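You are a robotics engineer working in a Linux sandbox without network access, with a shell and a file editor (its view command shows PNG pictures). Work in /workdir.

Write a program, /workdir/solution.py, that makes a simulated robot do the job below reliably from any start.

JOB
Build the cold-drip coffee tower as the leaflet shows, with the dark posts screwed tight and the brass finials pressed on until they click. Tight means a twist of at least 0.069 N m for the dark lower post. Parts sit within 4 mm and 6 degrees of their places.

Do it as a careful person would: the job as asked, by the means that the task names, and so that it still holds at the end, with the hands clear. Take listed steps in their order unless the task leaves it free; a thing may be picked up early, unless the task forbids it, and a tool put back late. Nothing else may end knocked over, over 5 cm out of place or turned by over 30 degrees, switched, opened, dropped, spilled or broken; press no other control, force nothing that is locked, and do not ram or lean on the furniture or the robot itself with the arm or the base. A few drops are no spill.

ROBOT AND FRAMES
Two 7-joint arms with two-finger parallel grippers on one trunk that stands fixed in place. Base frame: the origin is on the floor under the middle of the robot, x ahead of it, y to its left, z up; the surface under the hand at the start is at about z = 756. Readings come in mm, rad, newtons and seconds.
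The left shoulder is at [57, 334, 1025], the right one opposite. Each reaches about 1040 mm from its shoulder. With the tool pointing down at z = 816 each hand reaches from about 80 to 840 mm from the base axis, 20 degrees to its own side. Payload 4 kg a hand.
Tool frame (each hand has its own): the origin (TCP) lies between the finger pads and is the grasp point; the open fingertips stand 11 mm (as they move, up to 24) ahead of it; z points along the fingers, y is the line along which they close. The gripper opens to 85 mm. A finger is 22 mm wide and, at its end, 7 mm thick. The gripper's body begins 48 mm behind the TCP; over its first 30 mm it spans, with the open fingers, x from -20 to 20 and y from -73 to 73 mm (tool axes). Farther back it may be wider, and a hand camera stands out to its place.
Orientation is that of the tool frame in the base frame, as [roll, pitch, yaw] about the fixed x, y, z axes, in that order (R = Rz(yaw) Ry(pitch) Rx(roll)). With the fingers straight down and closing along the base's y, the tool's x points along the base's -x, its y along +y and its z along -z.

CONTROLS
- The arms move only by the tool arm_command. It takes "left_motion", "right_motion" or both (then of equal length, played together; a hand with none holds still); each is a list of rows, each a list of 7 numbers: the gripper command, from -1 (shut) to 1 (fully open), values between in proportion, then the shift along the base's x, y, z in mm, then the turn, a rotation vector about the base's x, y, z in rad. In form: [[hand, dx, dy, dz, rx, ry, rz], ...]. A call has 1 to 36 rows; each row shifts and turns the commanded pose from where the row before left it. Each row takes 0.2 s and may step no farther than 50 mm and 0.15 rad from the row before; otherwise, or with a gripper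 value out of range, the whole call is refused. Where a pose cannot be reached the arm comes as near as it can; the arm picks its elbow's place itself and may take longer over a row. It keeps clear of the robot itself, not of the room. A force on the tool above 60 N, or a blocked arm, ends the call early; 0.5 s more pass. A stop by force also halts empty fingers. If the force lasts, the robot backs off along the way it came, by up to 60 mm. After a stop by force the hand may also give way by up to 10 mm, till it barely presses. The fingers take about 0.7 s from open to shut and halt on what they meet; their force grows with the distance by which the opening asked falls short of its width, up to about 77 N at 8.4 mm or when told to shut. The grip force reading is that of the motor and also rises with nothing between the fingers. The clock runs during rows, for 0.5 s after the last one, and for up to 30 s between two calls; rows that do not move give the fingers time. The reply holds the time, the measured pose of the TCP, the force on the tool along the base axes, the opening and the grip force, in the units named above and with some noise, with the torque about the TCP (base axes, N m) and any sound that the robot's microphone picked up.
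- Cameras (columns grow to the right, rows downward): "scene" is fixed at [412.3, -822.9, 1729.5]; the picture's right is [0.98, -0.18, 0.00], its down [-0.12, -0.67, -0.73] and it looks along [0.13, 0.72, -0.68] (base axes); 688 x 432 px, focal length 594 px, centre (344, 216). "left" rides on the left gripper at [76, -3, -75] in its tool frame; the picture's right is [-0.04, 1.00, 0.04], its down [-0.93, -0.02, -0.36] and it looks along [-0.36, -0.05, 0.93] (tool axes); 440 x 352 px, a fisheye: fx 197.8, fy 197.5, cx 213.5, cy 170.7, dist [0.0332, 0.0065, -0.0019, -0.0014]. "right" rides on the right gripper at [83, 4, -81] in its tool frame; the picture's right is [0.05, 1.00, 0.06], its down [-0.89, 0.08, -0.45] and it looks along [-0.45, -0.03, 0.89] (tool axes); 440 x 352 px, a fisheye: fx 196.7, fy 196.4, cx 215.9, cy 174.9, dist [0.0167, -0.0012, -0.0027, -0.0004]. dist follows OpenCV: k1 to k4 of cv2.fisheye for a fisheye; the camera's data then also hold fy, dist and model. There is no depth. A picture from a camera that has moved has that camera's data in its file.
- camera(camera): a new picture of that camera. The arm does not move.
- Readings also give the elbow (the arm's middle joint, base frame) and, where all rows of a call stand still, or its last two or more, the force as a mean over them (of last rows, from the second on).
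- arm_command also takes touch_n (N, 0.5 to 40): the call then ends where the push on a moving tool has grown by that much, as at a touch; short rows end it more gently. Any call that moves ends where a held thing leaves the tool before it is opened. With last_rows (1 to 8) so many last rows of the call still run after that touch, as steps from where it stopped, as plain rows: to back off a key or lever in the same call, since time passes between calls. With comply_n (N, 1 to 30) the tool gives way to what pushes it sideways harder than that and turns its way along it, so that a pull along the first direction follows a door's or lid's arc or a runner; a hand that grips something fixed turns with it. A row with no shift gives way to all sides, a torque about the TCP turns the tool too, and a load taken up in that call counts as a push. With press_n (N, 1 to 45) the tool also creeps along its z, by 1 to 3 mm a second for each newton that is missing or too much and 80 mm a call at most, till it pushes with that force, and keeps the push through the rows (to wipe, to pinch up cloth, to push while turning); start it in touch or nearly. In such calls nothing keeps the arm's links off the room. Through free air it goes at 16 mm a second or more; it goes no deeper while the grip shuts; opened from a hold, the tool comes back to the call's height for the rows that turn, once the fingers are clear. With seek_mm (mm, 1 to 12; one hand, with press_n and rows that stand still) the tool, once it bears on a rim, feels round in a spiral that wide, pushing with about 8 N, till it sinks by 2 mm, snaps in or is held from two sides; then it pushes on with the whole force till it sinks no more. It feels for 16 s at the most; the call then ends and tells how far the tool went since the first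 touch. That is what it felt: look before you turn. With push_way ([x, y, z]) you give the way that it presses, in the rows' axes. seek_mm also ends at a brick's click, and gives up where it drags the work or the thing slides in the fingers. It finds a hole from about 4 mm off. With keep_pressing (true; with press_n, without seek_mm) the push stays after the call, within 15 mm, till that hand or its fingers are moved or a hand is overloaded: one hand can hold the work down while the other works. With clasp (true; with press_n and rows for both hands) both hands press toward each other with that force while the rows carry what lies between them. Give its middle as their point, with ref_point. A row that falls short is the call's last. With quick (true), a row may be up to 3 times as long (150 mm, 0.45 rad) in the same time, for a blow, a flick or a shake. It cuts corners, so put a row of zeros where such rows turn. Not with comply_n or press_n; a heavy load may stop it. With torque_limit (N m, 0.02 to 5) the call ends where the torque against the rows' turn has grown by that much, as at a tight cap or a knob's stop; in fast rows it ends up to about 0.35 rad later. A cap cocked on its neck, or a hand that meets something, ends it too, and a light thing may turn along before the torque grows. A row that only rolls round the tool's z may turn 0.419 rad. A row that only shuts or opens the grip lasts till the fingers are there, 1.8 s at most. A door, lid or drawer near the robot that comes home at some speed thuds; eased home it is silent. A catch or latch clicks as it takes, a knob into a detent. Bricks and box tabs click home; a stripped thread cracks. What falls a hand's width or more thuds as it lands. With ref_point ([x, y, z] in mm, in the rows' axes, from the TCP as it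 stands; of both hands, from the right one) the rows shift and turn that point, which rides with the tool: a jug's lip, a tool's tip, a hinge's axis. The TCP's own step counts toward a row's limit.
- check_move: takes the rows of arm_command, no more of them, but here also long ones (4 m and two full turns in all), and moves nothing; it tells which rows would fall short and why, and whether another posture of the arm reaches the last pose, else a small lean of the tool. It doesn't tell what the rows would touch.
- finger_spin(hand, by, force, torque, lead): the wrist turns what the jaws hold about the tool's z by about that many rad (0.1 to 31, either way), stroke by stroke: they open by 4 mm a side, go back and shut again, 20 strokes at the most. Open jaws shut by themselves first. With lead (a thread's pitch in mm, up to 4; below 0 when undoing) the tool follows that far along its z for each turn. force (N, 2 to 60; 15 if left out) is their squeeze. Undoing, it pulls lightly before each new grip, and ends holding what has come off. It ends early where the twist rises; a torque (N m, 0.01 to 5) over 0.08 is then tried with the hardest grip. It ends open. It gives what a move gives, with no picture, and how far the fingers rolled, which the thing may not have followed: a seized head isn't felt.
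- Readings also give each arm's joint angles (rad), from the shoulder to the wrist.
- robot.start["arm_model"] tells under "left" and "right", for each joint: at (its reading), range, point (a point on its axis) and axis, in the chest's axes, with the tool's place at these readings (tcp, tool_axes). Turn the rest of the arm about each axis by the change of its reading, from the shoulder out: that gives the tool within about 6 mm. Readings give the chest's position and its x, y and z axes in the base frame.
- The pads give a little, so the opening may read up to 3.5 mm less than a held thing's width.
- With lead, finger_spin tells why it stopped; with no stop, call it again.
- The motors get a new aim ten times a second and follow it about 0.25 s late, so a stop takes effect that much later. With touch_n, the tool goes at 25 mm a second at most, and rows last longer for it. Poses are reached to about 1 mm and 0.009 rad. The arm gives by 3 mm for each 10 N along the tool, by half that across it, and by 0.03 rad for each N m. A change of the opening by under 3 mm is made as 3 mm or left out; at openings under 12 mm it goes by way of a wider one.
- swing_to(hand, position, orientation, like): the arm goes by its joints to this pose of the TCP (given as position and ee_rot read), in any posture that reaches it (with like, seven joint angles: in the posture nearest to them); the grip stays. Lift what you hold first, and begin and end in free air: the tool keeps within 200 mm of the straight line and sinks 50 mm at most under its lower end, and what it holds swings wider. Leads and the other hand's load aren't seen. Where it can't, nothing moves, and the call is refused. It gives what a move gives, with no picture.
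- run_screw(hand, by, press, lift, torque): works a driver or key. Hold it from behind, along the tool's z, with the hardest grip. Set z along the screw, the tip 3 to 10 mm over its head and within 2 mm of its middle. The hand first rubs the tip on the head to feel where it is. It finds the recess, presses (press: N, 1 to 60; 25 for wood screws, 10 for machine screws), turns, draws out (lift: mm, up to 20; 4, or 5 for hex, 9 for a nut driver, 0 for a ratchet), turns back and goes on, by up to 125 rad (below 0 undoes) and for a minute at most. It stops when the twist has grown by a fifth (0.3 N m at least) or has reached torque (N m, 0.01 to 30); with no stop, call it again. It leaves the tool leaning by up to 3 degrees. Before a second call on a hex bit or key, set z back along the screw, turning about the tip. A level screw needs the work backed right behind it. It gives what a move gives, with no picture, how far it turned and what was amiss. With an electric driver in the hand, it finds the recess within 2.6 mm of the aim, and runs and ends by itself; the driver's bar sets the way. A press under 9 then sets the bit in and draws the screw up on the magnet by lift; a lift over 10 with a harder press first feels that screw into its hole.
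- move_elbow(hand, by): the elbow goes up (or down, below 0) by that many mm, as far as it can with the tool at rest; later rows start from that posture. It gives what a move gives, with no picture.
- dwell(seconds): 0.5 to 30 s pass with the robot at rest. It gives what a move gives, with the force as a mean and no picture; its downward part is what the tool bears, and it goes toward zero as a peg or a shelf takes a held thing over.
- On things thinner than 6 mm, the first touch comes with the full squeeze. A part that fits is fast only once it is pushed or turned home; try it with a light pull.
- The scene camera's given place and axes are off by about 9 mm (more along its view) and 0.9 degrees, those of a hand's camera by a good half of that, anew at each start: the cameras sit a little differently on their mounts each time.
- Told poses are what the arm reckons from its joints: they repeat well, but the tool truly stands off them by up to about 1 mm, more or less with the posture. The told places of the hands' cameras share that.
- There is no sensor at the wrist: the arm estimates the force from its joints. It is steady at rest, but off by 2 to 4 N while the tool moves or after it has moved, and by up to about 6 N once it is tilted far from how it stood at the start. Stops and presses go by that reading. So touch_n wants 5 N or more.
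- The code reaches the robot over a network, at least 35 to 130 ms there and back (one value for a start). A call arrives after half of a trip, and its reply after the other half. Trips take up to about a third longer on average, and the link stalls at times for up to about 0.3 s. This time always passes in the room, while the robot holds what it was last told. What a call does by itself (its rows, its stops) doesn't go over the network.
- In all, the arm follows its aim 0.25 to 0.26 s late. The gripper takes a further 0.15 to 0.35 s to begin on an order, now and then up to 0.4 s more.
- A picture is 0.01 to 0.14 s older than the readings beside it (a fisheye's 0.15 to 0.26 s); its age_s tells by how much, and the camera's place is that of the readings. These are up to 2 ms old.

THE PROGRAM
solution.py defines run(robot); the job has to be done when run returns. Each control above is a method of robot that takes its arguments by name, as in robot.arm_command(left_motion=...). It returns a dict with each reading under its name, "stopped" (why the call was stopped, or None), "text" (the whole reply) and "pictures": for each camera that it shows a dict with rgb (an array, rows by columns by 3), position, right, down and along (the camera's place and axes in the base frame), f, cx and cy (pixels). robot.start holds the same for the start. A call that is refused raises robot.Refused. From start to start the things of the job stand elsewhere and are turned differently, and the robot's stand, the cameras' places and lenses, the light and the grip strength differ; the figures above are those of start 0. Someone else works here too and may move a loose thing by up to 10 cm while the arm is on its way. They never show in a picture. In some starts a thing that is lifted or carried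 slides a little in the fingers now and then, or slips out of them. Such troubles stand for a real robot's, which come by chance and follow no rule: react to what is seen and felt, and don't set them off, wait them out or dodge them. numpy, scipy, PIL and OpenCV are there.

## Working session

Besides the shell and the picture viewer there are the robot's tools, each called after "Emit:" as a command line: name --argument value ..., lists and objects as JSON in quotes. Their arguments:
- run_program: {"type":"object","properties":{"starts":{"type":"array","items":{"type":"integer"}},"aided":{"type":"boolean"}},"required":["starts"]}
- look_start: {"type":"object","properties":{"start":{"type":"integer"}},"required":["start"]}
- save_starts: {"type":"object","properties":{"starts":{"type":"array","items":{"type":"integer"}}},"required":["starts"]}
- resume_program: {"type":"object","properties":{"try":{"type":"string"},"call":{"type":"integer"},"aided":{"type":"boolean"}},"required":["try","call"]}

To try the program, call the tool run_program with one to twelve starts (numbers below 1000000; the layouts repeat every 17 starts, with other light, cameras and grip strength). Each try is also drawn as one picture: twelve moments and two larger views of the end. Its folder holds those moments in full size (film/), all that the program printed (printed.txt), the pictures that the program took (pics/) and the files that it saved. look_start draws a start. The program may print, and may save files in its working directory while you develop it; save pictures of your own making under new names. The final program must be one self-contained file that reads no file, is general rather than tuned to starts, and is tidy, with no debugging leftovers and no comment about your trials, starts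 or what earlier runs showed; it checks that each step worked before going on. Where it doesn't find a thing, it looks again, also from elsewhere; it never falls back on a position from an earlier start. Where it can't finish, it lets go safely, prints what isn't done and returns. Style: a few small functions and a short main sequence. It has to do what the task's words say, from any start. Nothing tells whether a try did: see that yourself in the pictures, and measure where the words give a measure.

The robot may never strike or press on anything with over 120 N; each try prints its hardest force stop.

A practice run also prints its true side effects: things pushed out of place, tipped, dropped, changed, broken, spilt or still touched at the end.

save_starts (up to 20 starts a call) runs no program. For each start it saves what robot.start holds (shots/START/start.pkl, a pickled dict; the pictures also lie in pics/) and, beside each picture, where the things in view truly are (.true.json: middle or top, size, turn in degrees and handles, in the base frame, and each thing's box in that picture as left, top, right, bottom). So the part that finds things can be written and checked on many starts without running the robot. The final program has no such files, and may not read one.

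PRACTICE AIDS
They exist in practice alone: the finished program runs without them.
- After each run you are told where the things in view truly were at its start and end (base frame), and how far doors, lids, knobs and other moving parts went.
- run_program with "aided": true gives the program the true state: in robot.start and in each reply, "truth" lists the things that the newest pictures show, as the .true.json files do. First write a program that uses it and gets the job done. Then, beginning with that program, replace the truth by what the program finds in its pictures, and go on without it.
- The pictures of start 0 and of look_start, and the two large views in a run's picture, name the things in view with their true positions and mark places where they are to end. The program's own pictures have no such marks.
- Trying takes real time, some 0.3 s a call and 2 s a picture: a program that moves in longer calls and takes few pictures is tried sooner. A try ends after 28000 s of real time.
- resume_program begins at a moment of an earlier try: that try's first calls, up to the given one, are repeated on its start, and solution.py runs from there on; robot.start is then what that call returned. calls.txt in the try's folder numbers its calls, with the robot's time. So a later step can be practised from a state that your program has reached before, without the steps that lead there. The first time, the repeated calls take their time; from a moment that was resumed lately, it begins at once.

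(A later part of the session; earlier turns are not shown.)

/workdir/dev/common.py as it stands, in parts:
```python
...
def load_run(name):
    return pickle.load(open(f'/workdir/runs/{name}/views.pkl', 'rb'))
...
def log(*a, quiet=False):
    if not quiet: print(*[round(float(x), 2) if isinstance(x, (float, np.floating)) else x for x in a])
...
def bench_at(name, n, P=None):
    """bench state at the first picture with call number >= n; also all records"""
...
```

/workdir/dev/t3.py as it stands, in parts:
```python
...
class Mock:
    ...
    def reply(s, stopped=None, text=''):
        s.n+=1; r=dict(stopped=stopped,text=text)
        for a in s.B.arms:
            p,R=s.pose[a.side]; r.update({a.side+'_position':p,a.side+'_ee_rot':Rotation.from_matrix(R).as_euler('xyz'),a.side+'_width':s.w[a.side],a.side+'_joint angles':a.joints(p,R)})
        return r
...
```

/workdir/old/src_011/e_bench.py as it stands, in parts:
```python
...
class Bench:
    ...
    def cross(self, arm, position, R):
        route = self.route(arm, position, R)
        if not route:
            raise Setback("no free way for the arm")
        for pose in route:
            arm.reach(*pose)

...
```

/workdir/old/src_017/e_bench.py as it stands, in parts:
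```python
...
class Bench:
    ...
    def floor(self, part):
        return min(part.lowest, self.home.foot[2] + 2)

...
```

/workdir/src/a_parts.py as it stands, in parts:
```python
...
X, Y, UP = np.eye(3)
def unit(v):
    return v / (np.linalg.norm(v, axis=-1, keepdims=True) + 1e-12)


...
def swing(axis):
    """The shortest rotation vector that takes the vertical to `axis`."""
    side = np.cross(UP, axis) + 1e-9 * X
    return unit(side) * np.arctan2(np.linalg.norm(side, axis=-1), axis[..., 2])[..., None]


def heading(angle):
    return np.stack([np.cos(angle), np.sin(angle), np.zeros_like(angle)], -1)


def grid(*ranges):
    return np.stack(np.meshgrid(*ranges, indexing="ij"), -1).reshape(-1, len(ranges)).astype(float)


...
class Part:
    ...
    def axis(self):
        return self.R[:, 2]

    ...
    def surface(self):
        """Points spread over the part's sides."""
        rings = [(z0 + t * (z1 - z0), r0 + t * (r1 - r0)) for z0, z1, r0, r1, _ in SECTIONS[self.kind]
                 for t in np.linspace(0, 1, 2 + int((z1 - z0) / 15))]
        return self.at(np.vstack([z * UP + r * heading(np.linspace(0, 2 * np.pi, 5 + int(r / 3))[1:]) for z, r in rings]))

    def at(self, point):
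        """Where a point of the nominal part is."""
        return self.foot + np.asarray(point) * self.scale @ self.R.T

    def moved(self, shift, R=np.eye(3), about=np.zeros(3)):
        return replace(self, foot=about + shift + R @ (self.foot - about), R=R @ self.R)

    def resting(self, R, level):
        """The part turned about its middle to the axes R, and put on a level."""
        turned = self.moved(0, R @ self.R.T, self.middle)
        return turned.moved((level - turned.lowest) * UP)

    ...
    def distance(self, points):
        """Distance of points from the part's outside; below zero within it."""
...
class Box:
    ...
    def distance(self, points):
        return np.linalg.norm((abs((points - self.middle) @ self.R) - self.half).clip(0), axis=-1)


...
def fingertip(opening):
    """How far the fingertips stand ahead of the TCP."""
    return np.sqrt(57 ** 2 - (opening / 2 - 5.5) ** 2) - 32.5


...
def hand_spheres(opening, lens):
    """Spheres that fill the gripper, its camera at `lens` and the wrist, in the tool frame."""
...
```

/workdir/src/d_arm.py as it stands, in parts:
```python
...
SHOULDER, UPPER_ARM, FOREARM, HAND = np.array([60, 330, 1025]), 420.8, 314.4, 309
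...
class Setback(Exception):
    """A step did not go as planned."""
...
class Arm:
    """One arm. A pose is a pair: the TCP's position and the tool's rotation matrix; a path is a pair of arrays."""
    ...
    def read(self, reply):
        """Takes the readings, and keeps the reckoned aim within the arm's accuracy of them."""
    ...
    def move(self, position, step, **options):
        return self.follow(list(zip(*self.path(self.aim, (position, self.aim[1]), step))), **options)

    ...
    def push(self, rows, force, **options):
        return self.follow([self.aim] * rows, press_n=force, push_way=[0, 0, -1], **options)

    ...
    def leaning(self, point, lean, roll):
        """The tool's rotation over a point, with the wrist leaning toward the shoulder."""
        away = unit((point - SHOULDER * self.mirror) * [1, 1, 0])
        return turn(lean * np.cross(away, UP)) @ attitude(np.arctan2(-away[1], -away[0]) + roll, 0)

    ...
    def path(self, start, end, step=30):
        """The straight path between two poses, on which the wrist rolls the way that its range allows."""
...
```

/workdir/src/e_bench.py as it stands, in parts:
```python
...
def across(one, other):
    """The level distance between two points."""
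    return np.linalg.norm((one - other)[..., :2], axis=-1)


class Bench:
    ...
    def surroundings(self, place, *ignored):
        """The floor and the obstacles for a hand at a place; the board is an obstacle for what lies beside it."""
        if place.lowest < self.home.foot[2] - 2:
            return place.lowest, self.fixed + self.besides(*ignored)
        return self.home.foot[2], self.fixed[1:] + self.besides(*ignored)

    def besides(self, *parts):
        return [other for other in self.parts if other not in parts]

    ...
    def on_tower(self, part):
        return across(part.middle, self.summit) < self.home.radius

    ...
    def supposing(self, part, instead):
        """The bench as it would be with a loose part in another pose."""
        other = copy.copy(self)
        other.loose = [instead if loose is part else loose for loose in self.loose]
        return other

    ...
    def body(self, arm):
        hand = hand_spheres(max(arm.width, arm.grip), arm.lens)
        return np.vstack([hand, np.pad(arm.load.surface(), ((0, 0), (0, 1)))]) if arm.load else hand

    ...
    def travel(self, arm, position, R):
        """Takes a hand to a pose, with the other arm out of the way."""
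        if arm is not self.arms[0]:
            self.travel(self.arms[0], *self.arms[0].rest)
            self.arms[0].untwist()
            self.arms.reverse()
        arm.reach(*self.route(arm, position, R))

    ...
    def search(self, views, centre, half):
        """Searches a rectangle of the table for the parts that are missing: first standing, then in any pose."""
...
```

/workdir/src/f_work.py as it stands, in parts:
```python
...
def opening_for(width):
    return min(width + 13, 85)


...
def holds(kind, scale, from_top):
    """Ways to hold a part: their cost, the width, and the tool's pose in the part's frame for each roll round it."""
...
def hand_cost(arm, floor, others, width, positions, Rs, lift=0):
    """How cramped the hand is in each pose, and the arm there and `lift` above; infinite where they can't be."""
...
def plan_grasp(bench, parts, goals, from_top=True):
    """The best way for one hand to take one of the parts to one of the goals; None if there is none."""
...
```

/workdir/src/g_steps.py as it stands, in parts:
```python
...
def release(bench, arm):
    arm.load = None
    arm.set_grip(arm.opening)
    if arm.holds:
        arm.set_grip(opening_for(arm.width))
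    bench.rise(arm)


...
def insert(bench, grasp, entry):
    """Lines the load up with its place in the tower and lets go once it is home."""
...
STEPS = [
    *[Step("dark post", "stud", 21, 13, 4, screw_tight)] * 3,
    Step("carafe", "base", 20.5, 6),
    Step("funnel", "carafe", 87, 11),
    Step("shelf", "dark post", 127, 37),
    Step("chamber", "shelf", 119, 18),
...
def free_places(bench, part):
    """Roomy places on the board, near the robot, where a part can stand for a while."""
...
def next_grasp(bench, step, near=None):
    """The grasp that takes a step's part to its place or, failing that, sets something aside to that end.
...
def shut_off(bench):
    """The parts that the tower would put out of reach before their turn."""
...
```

View /workdir/runs/021_start18/film.png

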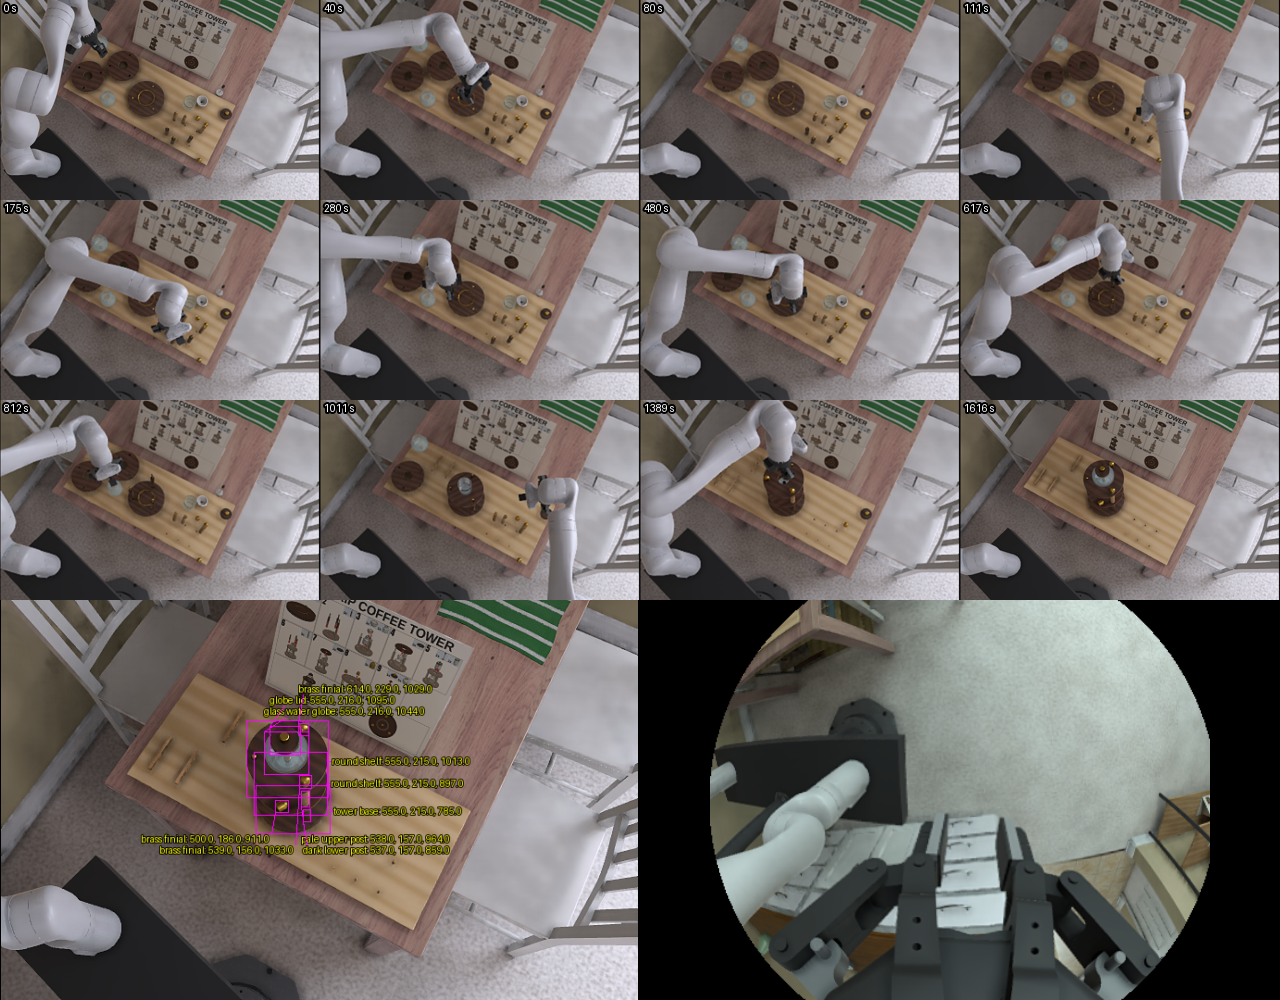

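```bash
cd /workdir && cat > dev/fa.py <<'E'
import re,glob,numpy as np,collections
heard=collections.Counter(); q=[]
for d in sorted(glob.glob('/workdir/runs/02[1]_start*')+glob.glob('/workdir/runs/01[4-7]_start*')):
    kind='';late=False
    for l in open(d+'/log.txt'):
        if ' == ' in l: kind=re.split(' left| right',l.split('== ')[1])[0]; late|=kind=='pale post'
        m=re.search(r"heard: ([^']*)",l)
        if m: heard[kind,m.group(1)]+=1
        m=re.search(r"t\d+ \[([^\]]*)\].* q3 (\S+) q7 (\S+)",l)
        if m and late:
            p=[float(x) for x in m.group(1).split()]
            if p[2]<900: q.append((*p,float(m.group(2)),float(m.group(3))))
print(heard); q=np.array(q); print(len(q),np.percentile(abs(q[:,3]),[50,80,95,99,100])); print(q[np.argsort(-abs(q[:,3]))[:30:3]].round(2))
E
python dev/fa.py; cat dev/t3.py
```

```text
# dry run of the whole job with an ideal robot and ideal fits
from t2 import *
import common
class Mock:
    class Refused(Exception): pass
    def __init__(s, B):
        s.B=B; s.pose={a.side:[a.rest[0].astype(float),a.rest[1]] for a in B.arms}; s.w={'left':85,'right':85}; s.n=s.rows=s.pics=0
    def reply(s, stopped=None, text=''):
        s.n+=1; r=dict(stopped=stopped,text=text)
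        for a in s.B.arms:
            p,R=s.pose[a.side]; r.update({a.side+'_position':p,a.side+'_ee_rot':Rotation.from_matrix(R).as_euler('xyz'),a.side+'_width':s.w[a.side],a.side+'_joint angles':a.joints(p,R)})
        return r
    def arm_command(s, **kw):
        side='left' if 'left_motion' in kw else 'right'; rows=np.array(kw[side+'_motion']); a=[a for a in s.B.arms if a.side==side][0]; s.rows+=len(rows)
        for r in rows[:6 if 'torque_limit' in kw else 99]:
            assert np.linalg.norm(r[1:4])<=50 and np.linalg.norm(r[4:])<=0.15, r
            s.pose[side]=[s.pose[side][0]+r[1:4],turn(r[4:])@s.pose[side][1]]
            if a.slack(*s.pose[side])<-0.12: print('   SLACK',a.slack(*s.pose[side]))
        g=(rows[-1,0]+1)*42.5
        if len(rows)==1 and g<s.w[side]-1: s.held=g+7 if g>1 else s.held
        elif g>getattr(s,'held',0): s.held=0
        s.w[side]=max(g,s.held)
        return s.reply('torque' if 'torque_limit' in kw else None, text='heard: snap' if kw.get('press_n',0)>40 else '')
    def swing_to(s,**kw): return s.reply()
    def finger_spin(s,**kw): return s.reply('torque')
_pick=pick
def pick2(B,g):
    e=(g.pick[0]+g.pick[1][:,2]*fingertip(g.width)-g.part.foot)@g.part.R; z=g.pick[1][:,2]@g.part.R
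    print(f'o{GRIPS[g.part.kind][0]*g.part.scale-e@z/min(z[2],-.3):.0f}',end=' '); _pick(B,g)
common.pick=pick2
def flog(*a,quiet=False):
    if a[0]=='==': print(f'{a[1][:4]}:{a[2][0]}{a[5]:.0f}/{a[3]:.1f}',end='')
    if a[0]=='SETBACK': print(a)
common.log=flog; common.fit=lambda g,*a,**k:(list(g),.6); common.refine=lambda p,*a:(p,.6)
for s in sys.argv[1:]:
    B=bench_at(s,0)[0] if 'start' in s else cached(int(s),False)[0]; t0=time.time(); M=Mock(B)
    for a in B.arms: a.robot=M; a.aim=None; a.read(M.reply())
    def look(arm): M.pics+=1
    B.look=look; B.settle=lambda p,v:(p,.6); B.survey=B.hunt=B.search=lambda *a:None; common.Bench=lambda r:B
    print(s,end=' '); run(M); print('|',M.n,'calls',M.rows,'rows',M.pics,'pics',round(time.time()-t0),'s'); common.Bench=BenchTraceback (most recent call last):
  File "/workdir/dev/fa.py", line 5, in <module>
    for l in open(d+'/log.txt'):
             ~~~~^^^^^^^^^^^^^^
FileNotFoundError: [Errno 2] No such file or directory: '/workdir/runs/014_start15/log.txt'
```

```bash
cd /workdir && sed -i "s#01\[4-7\]_start\*')#01[5-7]_start*')#" dev/fa.py && python dev/fa.py; cat dev/t2.py | head -30
```

```text
from common import *
class Rb: pass
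def log(*a, quiet=False):
    if not quiet: print(*[round(float(x), 2) if isinstance(x, (float, np.floating)) else x for x in a])
import common; common.log=log; common.truth_error=lambda p: ''
def bench10(s, search=True):
    V,T,tr,P=load10(s); r=Rb(); r.start=pickle.load(open(f'/workdir/shots/{s}/start.pkl','rb'))
    B=Bench(r); B.home=find_base(V); origin,R=B.home.foot,B.home.R; points=np.vstack(list(P.values()))
    u, v, z = ((points - origin) @ R).T
    B.table = origin[2] + np.median(z[(np.hypot(u, v) < 500) & (abs(z + 12) < 7)])
    B.fixed = [Box(origin, R, *BOARD * B.home.scale), leaflet_box(points[(np.hypot(u, v) < 600) & (u > 150) & (abs(z - 185) < 165)])]
    B.built=[B.home,*studs(B.home)]
    if search: B.search(V,origin+40*X,(340,500))
    return B,V,T,tr
if __name__=='__main__':
  for s in map(int,sys.argv[1:]):
    t0=time.time(); B,V,T,tr=bench10(s); out=[]
    for p in B.loose:
        e=min([t['centre']-p.middle for t in tr if KIND[t['name']]==p.kind]+[np.full(3,999)],key=np.linalg.norm)
        if np.linalg.norm(e)>2.5 or not p.upright: out.append(f'{p.kind} '+(f'{np.hypot(*e[:2]):.1f},{e[2]:.1f}' if np.linalg.norm(e)<15 else '-')+f' t{np.degrees(np.arccos(min(1,p.axis[2]))):.0f}')
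    print(s,len(B.loose),round(B.table-B.home.foot[2],1),' | '.join(out),round(time.time()-t0))
    pickle.dump(dict(base=B.home.__dict__,table=B.table,fixed=[f.__dict__ for f in B.fixed],loose=[p.__dict__ for p in B.loose]),open(f'/workdir/runs/010_start{s}/bench.pkl','wb'))
def cached(s, views=True):
    V,T,tr,P=load10(s) if views else ([],0,0,0); r=Rb(); r.start=pickle.load(open(f'/workdir/shots/{s}/start.pkl','rb')); D=pickle.load(open(f'/workdir/runs/010_start{s}/bench.pkl','rb'))
    B=Bench(r); B.home=Part(**D['base']); B.table=D['table']; B.loose=[Part(**p) for p in D['loose']]; B.built=[B.home,*studs(B.home)]
    B.risers=[p.foot for p in B.loose if p.kind=='shelf']
    for f in D['fixed']: b=Box.__new__(Box); b.__dict__=f; B.fixed.append(b)
    for v in V: v.classify(B.home.at(grid(np.arange(-110, 190, 15), np.arange(-350, 400, 15), [0])))
    return B,V,T,trTraceback (most recent call last):
  File "/workdir/dev/fa.py", line 5, in <module>
    for l in open(d+'/log.txt'):
             ~~~~^^^^^^^^^^^^^^
FileNotFoundError: [Errno 2] No such file or directory: '/workdir/runs/016_start9/log.txt'
```

```bash
cd /workdir && ls runs/*/log.txt | sed 's#runs/##; s#/log.txt##' | tr '\n' ' '; sed -i "s#for d in sorted.*#for d in [f[:-8] for f in sorted(glob.glob('/workdir/runs/*/log.txt'))]:#" dev/fa.py && python dev/fa.py
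```

```text
011_start13 011_start15 015_start0 015_start12 015_start3 015_start9 017_start1 017_start10 017_start11 017_start12 017_start16 017_start2 017_start3 017_start4 017_start5 017_start6 017_start7 017_start8 018_start16 019_start16 020_start7 021_start18 021_start23 021_start24 021_start25 021_start26 021_start28 021_start29 021_start30 021_start31 021_start32 021_start33 021_start34 Counter({('finial', 'snap'): 73, ('finial', 'thud'): 3, ('', 'snap'): 2, ('finial', 'pop'): 2, ('filter', 'thud'): 1, ('finial', 'pop, thud'): 1, ('finial', 'thud, thud, thud, thud'): 1, ('finial', 'pop, pop'): 1})
536 [0.4    0.74   1.0325 2.25   2.65  ]
[[ 4.548e+02 -3.095e+02  8.155e+02 -2.650e+00  1.890e+00]
 [ 4.810e+02 -2.010e+02  8.714e+02 -2.300e+00  8.800e-01]
 [ 2.904e+02 -1.703e+02  7.886e+02 -2.250e+00 -3.300e-01]
 [ 4.863e+02 -1.269e+02  8.721e+02 -1.900e+00  1.210e+00]
 [ 5.937e+02 -1.964e+02  8.935e+02 -1.230e+00 -1.220e+00]
 [ 5.070e+02  3.703e+02  7.839e+02 -1.110e+00  6.900e-01]
 [ 5.397e+02 -1.952e+02  8.156e+02 -1.080e+00  7.400e-01]
 [ 6.426e+02  3.979e+02  8.584e+02 -1.050e+00  5.400e-01]
 [ 6.594e+02 -2.555e+02  7.958e+02 -1.040e+00  1.590e+00]
 [ 6.306e+02 -1.777e+02  8.784e+02 -1.030e+00  1.020e+00]]
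```

```bash
cd /workdir && cat > /tmp/e1.py <<'E'
import sys; sys.path.insert(0,'/workdir/dev'); from ed import *
S('''    def slack(self, position, R):''','''    def forearm(self, positions, Rs):
        """For each pose, points along the forearm in all the places to which the elbow may swing."""
        wrist = positions - HAND * Rs[..., 2]
        back = SHOULDER * self.mirror - wrist
        span, side = np.linalg.norm(back, axis=-1, keepdims=True), unit(np.cross(UP, back))
        cos = ((FOREARM ** 2 + span ** 2 - UPPER_ARM ** 2) / (2 * FOREARM * span)).clip(-1, 1)
        swivel, length = grid(np.linspace(-1.2, 1.2, 7), np.linspace(0, FOREARM, 7)).T[..., None, None]
        out = np.cos(swivel) * np.cross(unit(back), side) + np.sin(swivel) * side
        return wrist + length * (cos * unit(back) + np.sqrt(1 - cos * cos) * out)

    def slack(self, position, R):''')
E
python /tmp/e1.py; cat > dev/fb.py <<'E'
from common import *
rows=[]
for name in ['021_start%d'%s for s in (18,23,24,25,26,28,29,30,31,32,33,34)]:
    P=load_run(name); B,_=bench_at(name,0,P)
    for p in P:
        if len(p['state']['built'])<10: continue
        built=[Part(**d) for d in p['state']['built']]; a=[a for a in B.arms if a.side==p['side']][0]
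        pos=np.array(p['position']); R=Rotation.from_euler('xyz',p['rot']).as_matrix()
        pts=a.forearm(pos[None],R[None]); d=np.min([b.distance(pts) for b in built],0).reshape(7,7)
        if d.min()<85: print(name,p['n'],p['side'],pos.round(),round(np.degrees(np.arccos(-R[2,2]))),d.min(1).round(),d.argmin(1))
E
python dev/fb.py
```

```text
021_start18 477 left [639. -16. 793.] 0 [ 84. 122. 143. 154. 158. 157. 153.] [5 3 3 2 2 2 3]
021_start18 510 left [642. -52. 820.] 45 [34. 44. 50. 53. 52. 45. 31.] [2 1 1 1 1 2 2]
021_start18 513 left [648. -55. 807.] 45 [23. 32. 39. 41. 41. 36. 26.] [2 1 1 1 1 2 2]
021_start18 572 right [732. -94. 831.] 45 [75. 75. 75. 75. 75. 75. 75.] [0 0 0 0 0 0 0]
021_start18 575 right [732. -95. 806.] 45 [73. 73. 73. 73. 73. 73. 73.] [0 0 0 0 0 0 0]
021_start23 430 left [ 497. -211.  809.] 45 [33. 48. 62. 65. 65. 65. 65.] [1 1 1 0 0 0 0]
021_start23 433 left [ 496. -211.  783.] 45 [17. 31. 46. 60. 64. 64. 64.] [2 1 1 1 0 0 0]
021_start23 468 left [ 601. -137.  812.] 45 [12. 25. 30. 35. 38. 38. 33.] [2 1 1 1 1 1 1]
021_start23 495 left [ 588. -144.  782.] 45 [ 83. 149. 172. 185. 187. 187. 187.] [5 3 2 1 0 0 0]
021_start23 529 left [752. -38. 798.] 45 [17. 36. 49. 56. 62. 65. 65.] [2 2 1 1 1 0 0]
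021_start23 532 left [752. -39. 771.] 45 [16. 25. 41. 53. 60. 67. 75.] [3 2 2 1 1 1 1]
021_start24 517 left [ 460. -266.  800.] 45 [25. 44. 57. 64. 69. 71. 71.] [2 2 1 1 1 0 0]
021_start24 520 left [ 460. -266.  774.] 45 [17. 32. 48. 58. 65. 71. 77.] [3 2 2 1 1 1 1]
021_start24 581 right [ 729. -150.  798.] 30 [76. 85. 85. 85. 85. 85. 85.] [1 0 0 0 0 0 0]
021_start25 398 right [685.  78. 823.] 24 [83. 83. 83. 83. 83. 83. 81.] [0 0 0 0 0 0 1]
021_start25 401 right [685.  79. 797.] 24 [61. 61. 61. 61. 61. 61. 58.] [0 0 0 0 0 0 1]
021_start25 445 right [ 848. -505.  813.] 45 [ 83. 113. 138. 155. 163. 163. 163.] [3 3 2 1 0 0 0]
021_start25 448 right [ 845. -504.  787.] 45 [ 74. 101. 128. 149. 160. 161. 161.] [3 3 2 1 1 0 0]
021_start29 439 left [ 554. -272.  830.] 45 [41. 64. 77. 86. 86. 86. 86.] [2 1 1 0 0 0 0]
021_start29 442 left [ 552. -271.  802.] 45 [33. 50. 69. 82. 86. 86. 86.] [2 2 1 1 0 0 0]
021_start29 477 left [ 497. -176.  831.] 45 [50. 50. 50. 50. 50. 50. 50.] [0 0 0 0 0 0 0]
021_start29 480 left [ 497. -177.  802.] 45 [51. 57. 58. 60. 60. 60. 60.] [1 1 1 0 0 0 0]
021_start29 606 left [ 683. -141.  842.] 30 [75. 89. 95. 95. 95. 95. 95.] [2 1 0 0 0 0 0]
021_start29 609 left [ 684. -141.  817.] 30 [62. 77. 84. 88. 88. 88. 88.] [2 1 1 0 0 0 0]
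021_start30 583 left [ 352. -293.  839.] 15 [ 80. 122. 135. 140. 140. 140. 138.] [5 4 1 0 0 0 1]
021_start30 586 left [ 351. -292.  814.] 15 [ 68. 107. 120. 125. 127. 127. 126.] [5 2 1 1 0 0 1]
021_start31 502 left [ 455. -310.  816.] 45 [10. 22. 31. 35. 38. 41. 40.] [2 2 1 1 1 1 1]
021_start31 505 left [ 455. -310.  787.] 45 [ 2.  2. 13. 25. 33. 39. 49.] [2 2 2 2 2 2 2]
021_start32 601 left [ 500. -143.  835.] 0 [ 67. 132. 163. 171. 173. 172. 165.] [6 6 2 1 1 2 2]
021_start32 604 left [ 500. -144.  810.] 0 [ 55. 121. 149. 158. 160. 160. 155.] [6 6 2 2 1 1 2]
021_start34 480 right [ 821. -136.  822.] 45 [47. 51. 57. 59. 59. 59. 59.] [1 1 1 0 0 0 0]
021_start34 483 right [ 821. -135.  794.] 45 [53. 53. 56. 60. 66. 71. 71.] [2 2 1 1 1 0 0]
021_start34 541 left [ 632. -211.  822.] 45 [ 84. 113. 133. 145. 150. 150. 150.] [6 3 2 1 0 0 0]
021_start34 544 left [ 631. -211.  794.] 45 [ 75. 106. 129. 142. 149. 155. 155.] [6 4 3 1 1 0 0]
021_start34 602 left [666. -63. 834.] 15 [51. 77. 89. 89. 89. 89. 89.] [3 2 0 0 0 0 0]
021_start34 605 left [667. -64. 810.] 15 [40. 62. 71. 71. 71. 71. 71.] [3 2 0 0 0 0 0]
```

```bash
cd /workdir && cat > /tmp/e2.py <<'E'
import sys; sys.path.insert(0,'/workdir/dev'); from ed import *
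B('''    def forearm(self''','''    def slack(self''','''    def forearm(self, positions, Rs):
        """For each pose, points along the forearm, wherever the elbow may swing to."""
        wrist = (positions - HAND * Rs[..., 2])[:, None]
        back = SHOULDER * self.mirror - wrist
        span, side = np.linalg.norm(back, axis=-1, keepdims=True), unit(np.cross(UP, back))
        cos = ((FOREARM ** 2 + span ** 2 - UPPER_ARM ** 2) / (2 * FOREARM * span)).clip(-1, 1)
        swivel, length = grid(np.linspace(-1.1, 1.1, 5), np.linspace(0, FOREARM, 7)).T[..., None]
        out = np.cos(swivel) * np.cross(unit(back), side) + np.sin(swivel) * side
        return wrist + length * (cos * unit(back) + np.sqrt(1 - cos * cos) * out)

''')
B('''def clearance(''','''def across(''','''def least_gap(centres, radii, obstacles, floor):
    """For each row of spheres, the least gap between them and the obstacles or the floor."""
    gaps = np.minimum(centres[..., 2] - floor, 100)
    for obstacle in obstacles:
        near = ((centres - obstacle.middle) ** 2).sum(-1) < (obstacle.bulk + radii + 30) ** 2
        if near.any():
            gaps[near] = np.minimum(gaps[near], obstacle.distance(centres[near]))
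    return (gaps - radii).min(1)


def clearance(spheres, positions, Rs, obstacles, floor):
    """For each pose, the room round spheres in the tool frame."""
    return least_gap(positions[:, None] + spheres[:, :3] @ Rs.transpose(0, 2, 1), spheres[:, 3], obstacles, floor)


def elbow_room(arm, positions, Rs, obstacles):
    """For each pose, the room to spare round the forearm."""
    return least_gap(arm.forearm(positions, Rs), 55, obstacles, 0)


''')
S('''        room = np.minimum(room[able], clearance(spheres, positions[able], Rs[able], others, 0))
''','''        poses = positions[able], Rs[able]
        room = np.min([room[able], clearance(spheres, *poses, others, 0), elbow_room(arm, *poses, others) / 2], 0)
''')
S('''        spheres = self.body(arm)
        start, end =''','''        spheres, obstacles = self.body(arm), self.fixed + self.parts
        start, end =''')
S('''            if arm.slack(*path).min() > least and clearance(spheres, *path, self.fixed + self.parts, 0).min() > 14:
''','''            if (arm.slack(*path).min() > least and elbow_room(arm, *path, obstacles).min() > 0
                    and clearance(spheres, *path, obstacles, 0).min() > 14):
''')
S('''            if arm.slack(position, Rs).min() > 0.05:
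''','''            if arm.slack(position, Rs).min() > 0.05 and elbow_room(arm, position, Rs, self.built).min() > 5:
''')
E
python /tmp/e2.py; (cd dev; python t3.py 021_start18 021_start23 021_start24 021_start25 021_start26 021_start28 017_start2 017_start3 015_start0 > /tmp/o1.txt 2>&1 & python t3.py 021_start29 021_start30 021_start31 021_start32 021_start33 021_start34 017_start4 017_start5 017_start10 > /tmp/o2.txt 2>&1; wait); cat /tmp/o1.txt /tmp/o2.txt
```

```text
021_start18 dark:l0/0.1o24 dark:l0/0.1o24 dark:l15/0.2o24 cara:l0/0.3o15 funn:l15/2.9o13 shel:l0/0.5o15 cham:l15/0.2o24 filt:r45/3.9o14 pale:l0/0.2o24 pale:l15/0.2o24 pale:l15/0.2o24 shel:l0/0.3o15 fini:l0/3.2o12 fini:l0/3.9o12 fini:r45/4.2o13 glob:l15/0.3o15 lid:r45/2.8o14 | 343 calls 4176 rows 171 pics 43 s
021_start23 dark:l0/0.1o25 dark:l0/0.1o25 dark:l15/0.2o25 cara:l0/0.3o16 funn:r15/1.4o14 shel:l0/0.5o16 cham:l15/0.2o25 filt:r15/3.5o12 pale:l15/0.2o25 pale:l15/0.2o25 pale:l15/0.2o25 shel:l0/0.3o16 fini:r45/4.0o13 fini:r30/4.4o10 fini:r45/5.4o13 glob:l15/0.3o16 lid:r30/2.4o12 | 358 calls 4442 rows 174 pics 43 s
021_start24 dark:l0/0.1o25 dark:l0/0.3o25 dark:l15/0.2o25 cara:l0/0.3o15 funn:r15/1.5o15 shel:l0/0.5o15 cham:l15/0.3o15 filt:r45/3.8o14 pale:l15/0.2o25 pale:l15/0.2o25 pale:l15/0.3o25 shel:l0/0.4o15 fini:l0/3.1o11 fini:l0/3.2o12 fini:l45/4.6o13 glob:l15/0.3o15 lid:r30/2.7o12 | 346 calls 4205 rows 174 pics 42 s
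021_start25 dark:r0/0.1o25 dark:r15/0.2o25 dark:r15/0.3o25 cara:r0/0.4o15 funn:r0/1.4o15 shel:l12/0.8o15 cham:r75/1.4o66 filt:r0/3.2o12 pale:r15/0.2o25 pale:r15/0.2o25 pale:r30/0.4o25 shel:l24/0.7o15 fini:r45/4.3o13 fini:r0/3.3o11 fini:r45/4.2o13 glob:l30/0.5o16 lid:r15/2.4o11 | 352 calls 4275 rows 177 pics 41 s
021_start26 dark:r15/0.2o25 dark:l15/0.2o25 dark:r30/0.4o26 cara:l0/0.4o16 funn:r30/1.7o16 shel:l0/0.5o16 cham:r75/1.5o68 filt:r15/3.5o12 pale:r15/0.2o25 pale:r30/0.4o26 pale:l30/0.5o26 shel:l0/0.4o16 fini:r45/3.9o13 fini:r45/3.9o13 fini:r45/3.9o13 glob:l15/0.4o16 lid:r30/2.4o12 | 362 calls 4614 rows 174 pics 38 s
021_start28 dark:r0/0.2o25 dark:r0/0.2o25 dark:r15/0.3o25 cara:r0/0.3o16 funn:r0/1.3o16 shel:r0/0.5o16 cham:r0/0.1o25 filt:r0/2.8o13 pale:r0/0.1o25 pale:r15/0.3o25 pale:r15/0.2o25 shel:r0/0.3o16 fini:r0/2.9o12 fini:r0/3.1o12 fini:r0/3.8o13 glob:l30/0.5o16 lid:r0/1.8o14 | 338 calls 3927 rows 171 pics 40 s
017_start2 dark:r0/0.1o24 dark:r15/0.2o24 dark:r15/0.3o24 cara:l15/0.4o15 funn:r15/1.9o15 shel:l0/0.5o15 cham:r15/0.2o24 filt:r15/3.6o11 pale:r15/0.2o24 pale:r15/0.4o24 pale:r30/0.4o25 shel:l12/0.5o15 fini:r0/3.7o11 fini:r30/4.5o11 fini:r30/5.8o11 glob:l30/0.5o15 lid:r15/2.5o11 | 360 calls 4516 rows 177 pics 40 s
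017_start3 dark:r0/0.1o25 dark:l0/0.1o25 dark:l0/0.2o25 cara:l15/0.4o16 funn:r0/1.4o14 shel:l0/0.5o16 cham:l0/0.2o25 filt:r0/3.0o13 pale:l0/0.2o25 pale:r15/0.2o25 pale:l15/0.2o25 shel:l0/0.4o16 fini:r0/3.0o13 fini:l0/3.1o12 ('SETBACK', Setback('no hand can get at it'))
('SETBACK', Setback('no hand can get at it'))
('SETBACK', Setback('no hand can get at it'))
('SETBACK', Setback('no hand can get at it'))
('SETBACK', Setback('no hand can get at it'))
('SETBACK', Setback('no hand can get at it'))
('SETBACK', Setback('no hand can get at it'))
('SETBACK', Setback('no hand can get at it'))
Not done: finial, globe, lid. Stopped at the first of these: no hand can get at it.
| 354 calls 4217 rows 186 pics 76 s
015_start0 dark:r15/0.2o26 dark:l15/0.2o26 dark:l15/0.2o26 cara:l0/0.3o14 funn:r15/1.6o14 shel:l0/0.4o16 cham:l15/0.4o14 filt:r30/3.3o12 pale:l15/0.2o26 pale:r30/0.4o27 pale:l30/0.4o27 shel:l0/0.3o16 fini:r45/3.6o14 fini:r45/3.6o14 fini:r45/3.6o14 glob:l15/0.3o16 lid:l30/2.1o12 | 363 calls 4563 rows 174 pics 45 s
/workdir/src/d_arm.py:54: UserWarning: Gimbal lock detected. Setting third angle to zero since it is not possible to uniquely determine all angles.
  reply = getattr(self.robot, control)(**arguments)
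021_start29 dark:r15/0.2o26 dark:l15/0.2o26 dark:l15/0.3o26 cara:l0/0.4o16 funn:r15/1.5o14 shel:l0/0.4o16 cham:r60/1.3o40 filt:r45/3.4o15 pale:l15/0.2o26 pale:r30/0.4o27 pale:l30/0.5o27 shel:l0/0.4o16 fini:r45/3.6o14 fini:l45/3.7o14 fini:l45/3.9o14 glob:l30/0.5o17 lid:l30/2.1o13 | 355 calls 4517 rows 174 pics 47 s
021_start30 dark:r0/0.1o25 dark:l15/0.3o26 dark:r15/0.3o26 cara:l0/0.3o16 funn:r0/1.2o14 shel:l0/0.5o16 cham:r0/0.1o25 filt:r0/2.6o13 pale:r15/0.2o26 pale:l15/0.3o26 pale:l15/0.3o26 shel:l0/0.3o16 fini:r0/2.9o13 fini:r0/3.5o13 fini:l0/4.4o13 glob:l15/0.3o16 lid:r15/2.4o12 | 357 calls 4421 rows 174 pics 47 s
021_start31 dark:r0/0.1o26 dark:r15/0.2o26 dark:r15/0.3o14 cara:l0/0.3o14 funn:r30/1.8o24 shel:l0/0.4o16 cham:l15/0.3o26 filt:r0/2.7o13 pale:r15/0.2o26 pale:l15/0.2o26 pale:l15/0.3o26 shel:l0/0.3o16 fini:r0/2.4o13 fini:r0/3.4o13 fini:r15/3.8o12 glob:l15/0.3o16 lid:r15/1.8o12 | 354 calls 4386 rows 174 pics 43 s
021_start32 dark:l0/0.1o25 dark:l0/0.1o25 dark:l0/0.2o25 cara:l15/0.4o15 funn:r15/1.5o15 shel:l0/0.5o15 cham:l0/0.1o25 filt:l0/2.6o12 pale:l0/0.1o25 pale:l15/0.2o25 pale:l15/0.2o25 shel:l0/0.4o15 fini:l0/3.0o12 fini:l0/3.1o11 fini:r45/4.0o13 glob:l15/0.3o15 lid:l0/2.0o13 | 344 calls 4100 rows 174 pics 46 s
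021_start33 dark:r0/0.1o25 dark:r0/0.3o25 dark:r15/0.3o25 cara:r0/0.3o16 funn:r0/1.3o16 shel:l0/0.5o16 cham:r0/0.2o25 filt:r0/2.6o13 pale:r0/0.1o25 pale:r15/0.2o25 pale:r15/0.2o25 shel:r0/0.4o16 fini:r90/6.3o31 fini:r0/3.0o13 fini:r0/3.2o13 glob:l30/0.5o16 lid:r0/2.0o14 | 345 calls 4099 rows 174 pics 41 s
021_start34 dark:r15/0.2o26 dark:l15/0.2o26 dark:l15/0.2o26 cara:l0/0.3o14 funn:r15/1.6o14 shel:l0/0.4o16 cham:l15/0.4o14 filt:r30/3.3o13 pale:l15/0.2o26 pale:r30/0.4o27 pale:l30/0.4o27 shel:l0/0.3o16 fini:r45/3.6o14 fini:r45/3.6o14 fini:r45/3.6o14 glob:l15/0.3o16 lid:l30/2.1o13 | 363 calls 4584 rows 174 pics 47 s
017_start4 dark:l15/0.2o26 dark:l15/0.3o20 dark:l15/0.4o26 cara:l0/0.3o16 funn:r30/1.8o14 shel:l0/0.4o16 cham:l30/0.7o26 filt:l15/3.1o12 pale:l15/0.2o26 pale:r30/0.4o26 pale:l30/0.4o26 shel:l0/0.3o16 fini:r45/3.7o14 fini:r45/3.7o14 fini:l45/3.9o14 glob:l15/0.3o16 lid:r30/2.3o12 | 354 calls 4418 rows 174 pics 37 s
017_start5 dark:r0/0.1o26 dark:l15/0.3o26 dark:l15/0.3o26 cara:l0/0.3o14 funn:r15/2.1o13 shel:l0/0.4o16 cham:r0/0.1o26 filt:r0/2.6o13 pale:l0/0.2o26 pale:r15/0.2o26 pale:l15/0.3o26 shel:l0/0.4o16 fini:r0/2.5o13 fini:l0/2.9o13 fini:r15/3.9o12 glob:l15/0.3o16 lid:r15/1.9o12 | 362 calls 4571 rows 174 pics 45 s
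017_start10 dark:r0/0.1o25 dark:r0/0.2o25 dark:r15/0.2o25 cara:r0/0.3o16 funn:r0/1.3o16 shel:l0/0.5o16 cham:r15/0.2o25 filt:r15/3.4o12 pale:r0/0.2o25 pale:r15/0.2o25 pale:r15/0.3o25 shel:l0/0.5o16 fini:r0/3.0o12 fini:r0/3.1o12 fini:r0/5.0o13 glob:l30/0.4o16 lid:r15/2.3o12 | 352 calls 4329 rows 177 pics 40 s
```

```bash
cd /workdir && grep "== " runs/017_start3/log.txt | cut -c1-120 | tail -6; cat > dev/fc.py <<'E'
from common import *
B,P=bench_at('017_start3',0)
print(B.home.foot,[(p.kind,p.foot.round(),round(p.axis[2],2)) for p in B.loose if p.kind in('finial','lid')])
print([(p.kind,p.foot) for p in shut_off(B)])
for p in shut_off(B): print(plan_grasp(B,[p],free_places(B,p)), [q.foot for q in free_places(B,p)])
E
python dev/fc.py
```

```text
[399] == shelf left 0.47 tilt 0.0 [438.2 371.1 768.4] [ 493.6   95.3 1004.1]
[425] == finial right 2.85 tilt 0.0 [ 476.3 -275.7  757. ] [ 462.2   41.  1015.8]
[465] == finial left 2.82 tilt 30.0 [ 688.8 -110.3  745.5] [ 556.7   95.1 1015.8]
[503] == finial left 2.99 tilt 0.0 [ 362.8 -206.2  757. ] [ 461.4  149.3 1015.8]
[540] == globe left 0.24 tilt 15.0 [616.8 429.  757. ] [493.9  95.2 997.7]
[565] == lid right 1.03 tilt 15.0 [ 646.2 -176.7  757. ] [ 493.5   94.6 1080.4]
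[495.11  93.72 756.98] [('lid', array([ 646., -177.,  757.]), np.float64(1.0)), ('finial', array([ 476., -276.,  757.]), np.float64(1.0)), ('finial', array([ 362., -206.,  757.]), np.float64(1.0)), ('finial', array([ 689., -111.,  746.]), np.float64(1.0))]
[]
```

```bash
cd /workdir && cat > dev/fc.py <<'E'
from common import *
B,P=bench_at('017_start3',465)
for p in P:
    if 466<=p['n']<=471:
        a=[a for a in B.arms if a.side==p['side']][0]; pos=np.array(p['position']); R=Rotation.from_euler('xyz',p['rot']).as_matrix()
        pts=a.forearm(pos[None],R[None])
        for nm,obs in (('tower',B.built),('fixed',B.fixed)):
            d=np.min([b.distance(pts) for b in obs],0).reshape(5,7); print(p['n'],nm,pos,d.min(1).round(),d.argmin(1))
        print(clearance(hand_spheres(33,a.lens),pos[None],R[None],B.fixed[1:],0),clearance(hand_spheres(33,a.lens),pos[None],R[None],B.fixed[:1],0))
part=[p for p in B.loose if p.kind=='finial' and p.foot[0]>600][0]
for arm in B.arms:
  for h in holds('finial',B.home.scale,True):
    poses=part.foot+h[2]@part.R.T, part.R@h[3]
    c=hand_cost(arm,*B.surroundings(part,part),h[1],*poses,170)
    if np.isfinite(c).any(): print(arm.side,round(h[0],1),round(np.degrees(np.arccos(-h[3][0][2,2]))),np.isfinite(c).sum(),c.min().round(2))
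print([q.foot for q in free_places(B,part)], plan_grasp(B,[part],free_places(B,part)))
E
python dev/fc.py
```

```text
467 tower [ 681.9 -111.   798.8] [60. 80. 85. 86. 83.] [2 1 1 1 1]
467 fixed [ 681.9 -111.   798.8] [310. 310. 310. 310. 310.] [0 0 0 0 0]
[36.05] [19.31]
470 tower [ 682.5 -110.6  773.1] [41. 63. 73. 75. 75.] [3 2 1 1 2]
470 fixed [ 682.5 -110.6  773.1] [284. 284. 284. 284. 284.] [0 0 0 0 0]
[22.71] [3.58]
[array([383.46, -54.8 , 756.98]), array([ 509.2 , -137.44,  756.98]), array([524.3 , -95.21, 756.98]), array([ 525.29, -179.31,  756.98])] None
```

```bash
cd /workdir && cat > dev/fd.py <<'E'
import re,glob,numpy as np
np.set_printoptions(suppress=True,precision=2,linewidth=160)
out=[]
for f in sorted(glob.glob('/workdir/runs/02*/log.txt')):
    prev=None
    for l in open(f):
        m=re.search(r"t\d+ \[([^\]]*)\].* q3 (\S+) q7 (\S+)",l)
        if m:
            cur=np.array([float(x) for x in m.group(1).split()]+[float(m.group(2)),float(m.group(3))])
            if 'move_e' in l: out.append([prev[3],cur[3],prev[4],cur[4],np.linalg.norm((cur-prev)[:3]),*cur[:3]])
            prev=cur
o=np.array(out); print(len(o),np.percentile(abs(o[:,1]),[50,80,95,100]),np.percentile(o[:,4],[50,95,100])); print(o[np.argsort(-abs(o[:,1]))[:14]])
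E
python dev/fd.py
```

```text
106 [0.35 0.44 0.54 2.52] [0.46 1.   1.21]
[[  -1.46   -2.52    0.79    0.26    1.21  482.5   102.3  1075.9 ]
 [  -1.06   -1.04    1.07    1.08    0.37  558.1   125.   1011.4 ]
 [  -0.67   -0.65   -0.02   -0.02    0.24  557.8   137.5  1152.  ]
 [  -0.75   -0.59   -0.21   -0.15    0.42  545.6   183.4  1083.3 ]
 [  -0.67   -0.55    1.49    1.55    0.24  610.1   237.1  1081.3 ]
 [  -0.54   -0.54    1.45    1.45    0.1   440.1   246.1  1075.2 ]
 [  -0.54   -0.54   -0.13   -0.13    0.14  506.2  -104.8  1075.3 ]
 [  -0.52   -0.52    0.29    0.29    0.58  442.8   -14.3  1076.3 ]
 [  -0.84   -0.52   -0.98   -0.85    0.42  509.1    92.8  1066.2 ]
 [  -0.68   -0.51    1.83    1.87    0.42  513.8    39.8  1171.6 ]
 [  -0.5    -0.5    -0.19   -0.19    0.42  452.8   138.3  1093.9 ]
 [  -1.22   -0.5     0.22    0.58    1.04  525.3   200.7  1063.8 ]
 [  -0.58   -0.47   -0.74   -0.69    0.17  672.2    59.9  1076.9 ]
 [  -0.81   -0.47    0.11    0.25    0.24  545.7  -130.7  1136.9 ]]
```

```bash
cd /workdir && grep -h -A40 "not where it was" runs/0*/log.txt | grep -E "found|not where" | cut -c1-110 | head -40; cat > dev/fe.py <<'E'
from common import *
import common
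rng=np.random.default_rng(int(sys.argv[1])); src=open('/workdir/src/d_arm.py').read(); wide=Arm.forearm
import textwrap; ns=dict(common.__dict__); exec(textwrap.dedent(src[src.index('    def forearm'):src.index('    def slack')]).replace('-1.1, 1.1','-.45, .45'),ns); narrow=ns['forearm']
for name in sys.argv[2:]:
    P=load_run(name); res=[]
    for idx in (14,16):
        n=[p['n'] for p in P if len(p['state']['built'])==4+idx][-8]; B,_=bench_at(name,[p['n'] for p in P if len(p['state']['built'])==4+idx][0],P); step=STEPS[idx]
        part=[p for p in B.loose if p.kind==step.kind][0]
        for k in range(10 if idx==14 else 5):
            q=part.moved(heading(rng.uniform(0,7))*rng.uniform(50,100)); d=B.fixed[0].distance(q.foot-5*UP)
            if 0<d<q.radius+2 or min(o.distance(q.surface()).min() for o in B.besides(part)+B.fixed[1:])<10: continue
            q=q.resting(np.eye(3),B.table if d>0 else B.home.foot[2]); r='X'
            for nm,f in (('',wide),('n',narrow)):
                Arm.forearm=f
                try: g=next_grasp(B.supposing(part,q),step); r=nm+('.' if B.on_tower(g.goal) else 'm'); break
                except Setback: pass
            res.append(r if r in '.m' else f'{r}{(q.foot-B.home.foot).round()}d{d:.0f}')
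        res.append('|')
    print(name,B.home.foot.round(),' '.join(res),flush=True)
E
(python dev/fe.py 1 021_start{18,23,24,25,26,28} 017_start{2,3} > /tmp/o1.txt 2>&1 & python dev/fe.py 2 021_start{29,30,31,32,33,34} 017_start{4,5} > /tmp/o2.txt 2>&1; wait); cat /tmp/o1.txt /tmp/o2.txt
```

```text
[337] SETBACK it is not where it was
[921] SETBACK it is not where it was
[941]   found dark post [ 493.4 -196.4  863.1] 0.0 0.37 T[-7.4 13.4  0.3]
[953]   found dark post [ 606.9 -168.5  854. ] 0.0 0.39 T[-12.9  -3.5   9.4]
[1039] SETBACK it is not where it was
[1059]   found dark post [ 589.8 -219.8  836.3] 26.62 0.43 T?
[1077]   found dark post [ 607.8 -168.6  854. ] 0.0 0.54 T[-13.8  -3.4   9.4]
[1079] SETBACK it is not where it was
[1099]   found dark post [ 589.4 -220.   842. ] 23.71 0.49 T?
[1117]   found dark post [ 607.5 -168.7  854. ] 0.0 0.56 T[-13.5  -3.3   9.4]
[1120] SETBACK it is not where it was
[1143]   found dark post [ 589.3 -223.4  833.9] 23.8 0.53 T?
[1155]   found dark post [ 494.8 -198.5  863. ] 0.0 0.37 T[-8.8 15.5  0.3]
[1157] SETBACK it is not where it was
[1177]   found dark post [ 607.7 -168.6  854. ] 0.0 0.55 T[-13.7  -3.4   9.4]
[1189]   found dark post [ 589.7 -220.2  840.3] 23.84 0.5 T?
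[1191] SETBACK it is not where it was
[272] SETBACK it is not where it was
[286]   found chamber [ 734.  -156.2  800.3] 0.0 0.62 T[1.  0.2 0.8]
[580] SETBACK it is not where it was
[594]   found globe [623.5 416.8 801. ] 0.0 0.63 T[0.5 0.2 0.3]
[191] SETBACK it is not where it was
[205]   found carafe [512.8 259.8 796.7] 0.0 0.7 T[-0.8  0.2 -0.5]
[192] SETBACK it is not where it was
[206]   found carafe [492.6 351.4 804.9] 0.0 0.7 T[-0.6 -0.4  0.8]
[459] SETBACK it is not where it was
[473]   found finial [ 556.1 -121.6  769.5] 0.0 0.76 T[-1.1  0.6 -0.1]
[422] SETBACK it is not where it was
[437]   found finial [ 852.8 -510.4  770.3] 90.0 0.66 T?
[467] SETBACK it is not where it was
[481]   found finial [ 552.7 -472.1  779.1] 0.0 0.77 T[-0.7  0.1 -0.4]
021_start18 [555. 215. 767.] . . . . . . . . . | . . . |
021_start23 [561. 143. 756.] . . . . . . . | . . . |
021_start24 [558. 136. 758.] . . . . . . . . . . | . . . . |
021_start25 [ 622. -114.  772.] . . . . . . . . | . . . . |
021_start26 [617.  54. 770.] . . . . . . . . . | . . . . . |
021_start28 [ 528. -163.  771.] . . . . . . . . X[-208. -252.  -11.]d12 | . . . |
017_start2 [624. -33. 761.] . . . . . . . . . | . |
017_start3 [495.  94. 757.] . . . . . . . . . . | . . . |
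021_start29 [625.  98. 775.] . . . . . . . . . | . . . . . |
021_start30 [487.  37. 773.] . . . . . . . . . . | . . . . |
021_start31 [521.  45. 760.] . . . . . . . . | . . . |
021_start32 [478. 195. 771.] . . . . . . . . | . . . . . |
021_start33 [ 549. -137.  767.] . . . . . . . . . . | . . . . |
021_start34 [594. 134. 767.] . . . . . . . | . . . . . |
017_start4 [619. 117. 761.] . . . . . . . . . | . . . . . |
017_start5 [486.  71. 761.] . . . . . . . . . | . . . |
```

```bash
cd /workdir && cat > /tmp/e3.py <<'E'
import sys; sys.path.insert(0,'/workdir/dev'); from ed import *
S(''' and part not in found and across(part.middle, bench.summit) < 240:''',''' and part not in found:''')
S('''        self.camera_error, self.aim, self.snaps = np.zeros(6), None, 0
''','''        self.camera_error, self.aim, self.heard = np.zeros(6), None, ""
''')
S('''        self.snaps += bool(re.search("heard.*(snap|click)", reply["text"]))
''','''        self.heard += "".join(re.findall("heard:(.*)", reply["text"]))
''')
S('''    def surroundings(self''','''    @property
    def unlatched(self):
        """How many of the finials on the tower have not clicked, or have popped again."""
        heard = "".join(arm.heard for arm in self.arms)
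        return sum(part.kind == "finial" for part in self.built) - len(re.findall("snap|click", heard)) + heard.count("pop")

    def surroundings(self''')
B('''def press_home(''','''# ---------------------------------------------------------------- the job''','''def press(bench, finial):
    """Presses on a finial's ball with the fingertips, ever harder until it clicks."""
    for lean, arm, roll in itertools.product(np.arange(0, 0.5, 0.06), bench.arms, (-np.pi / 2, np.pi / 2)):
        R = arm.leaning(finial.foot, lean, roll)
        position = finial.at(15 * UP) - (fingertip(0) + 8) * R[:, 2]
        if arm.slack(position + 20 * UP, R) > 0:
            break
    arm.grip, arm.opening, unlatched = 0, opening_for(2 * finial.radius), bench.unlatched
    bench.travel(arm, position + 8 * UP, R)
    arm.move(position - 6 * UP, 1.5, touch_n=7)
    for force in (14, 24, 34, 45):
        if bench.unlatched == unlatched:
            arm.push(10, force)
    release(bench, arm)


def press_home(bench, finial):
    """Presses a finial home, and then the earlier ones if one of them has popped."""
    for part in bench.built[::-1]:
        if part.kind == finial.kind and bench.unlatched > 0:
            press(bench, part)
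    if bench.unlatched > 0:
        raise Setback("a finial did not click")


''')
E
python /tmp/e3.py; grep -n "snaps" src/*.py; grep -h "heard" runs/*/log.txt | grep -o "'heard[^']*'" | sort | uniq -c
```

```text
src/g_steps.py:284:        arm.snaps = 0
      2 'heard: pop'
      1 'heard: pop, pop'
      1 'heard: pop, thud'
     75 'heard: snap'
      4 'heard: thud'
      1 'heard: thud, thud, thud, thud'
```

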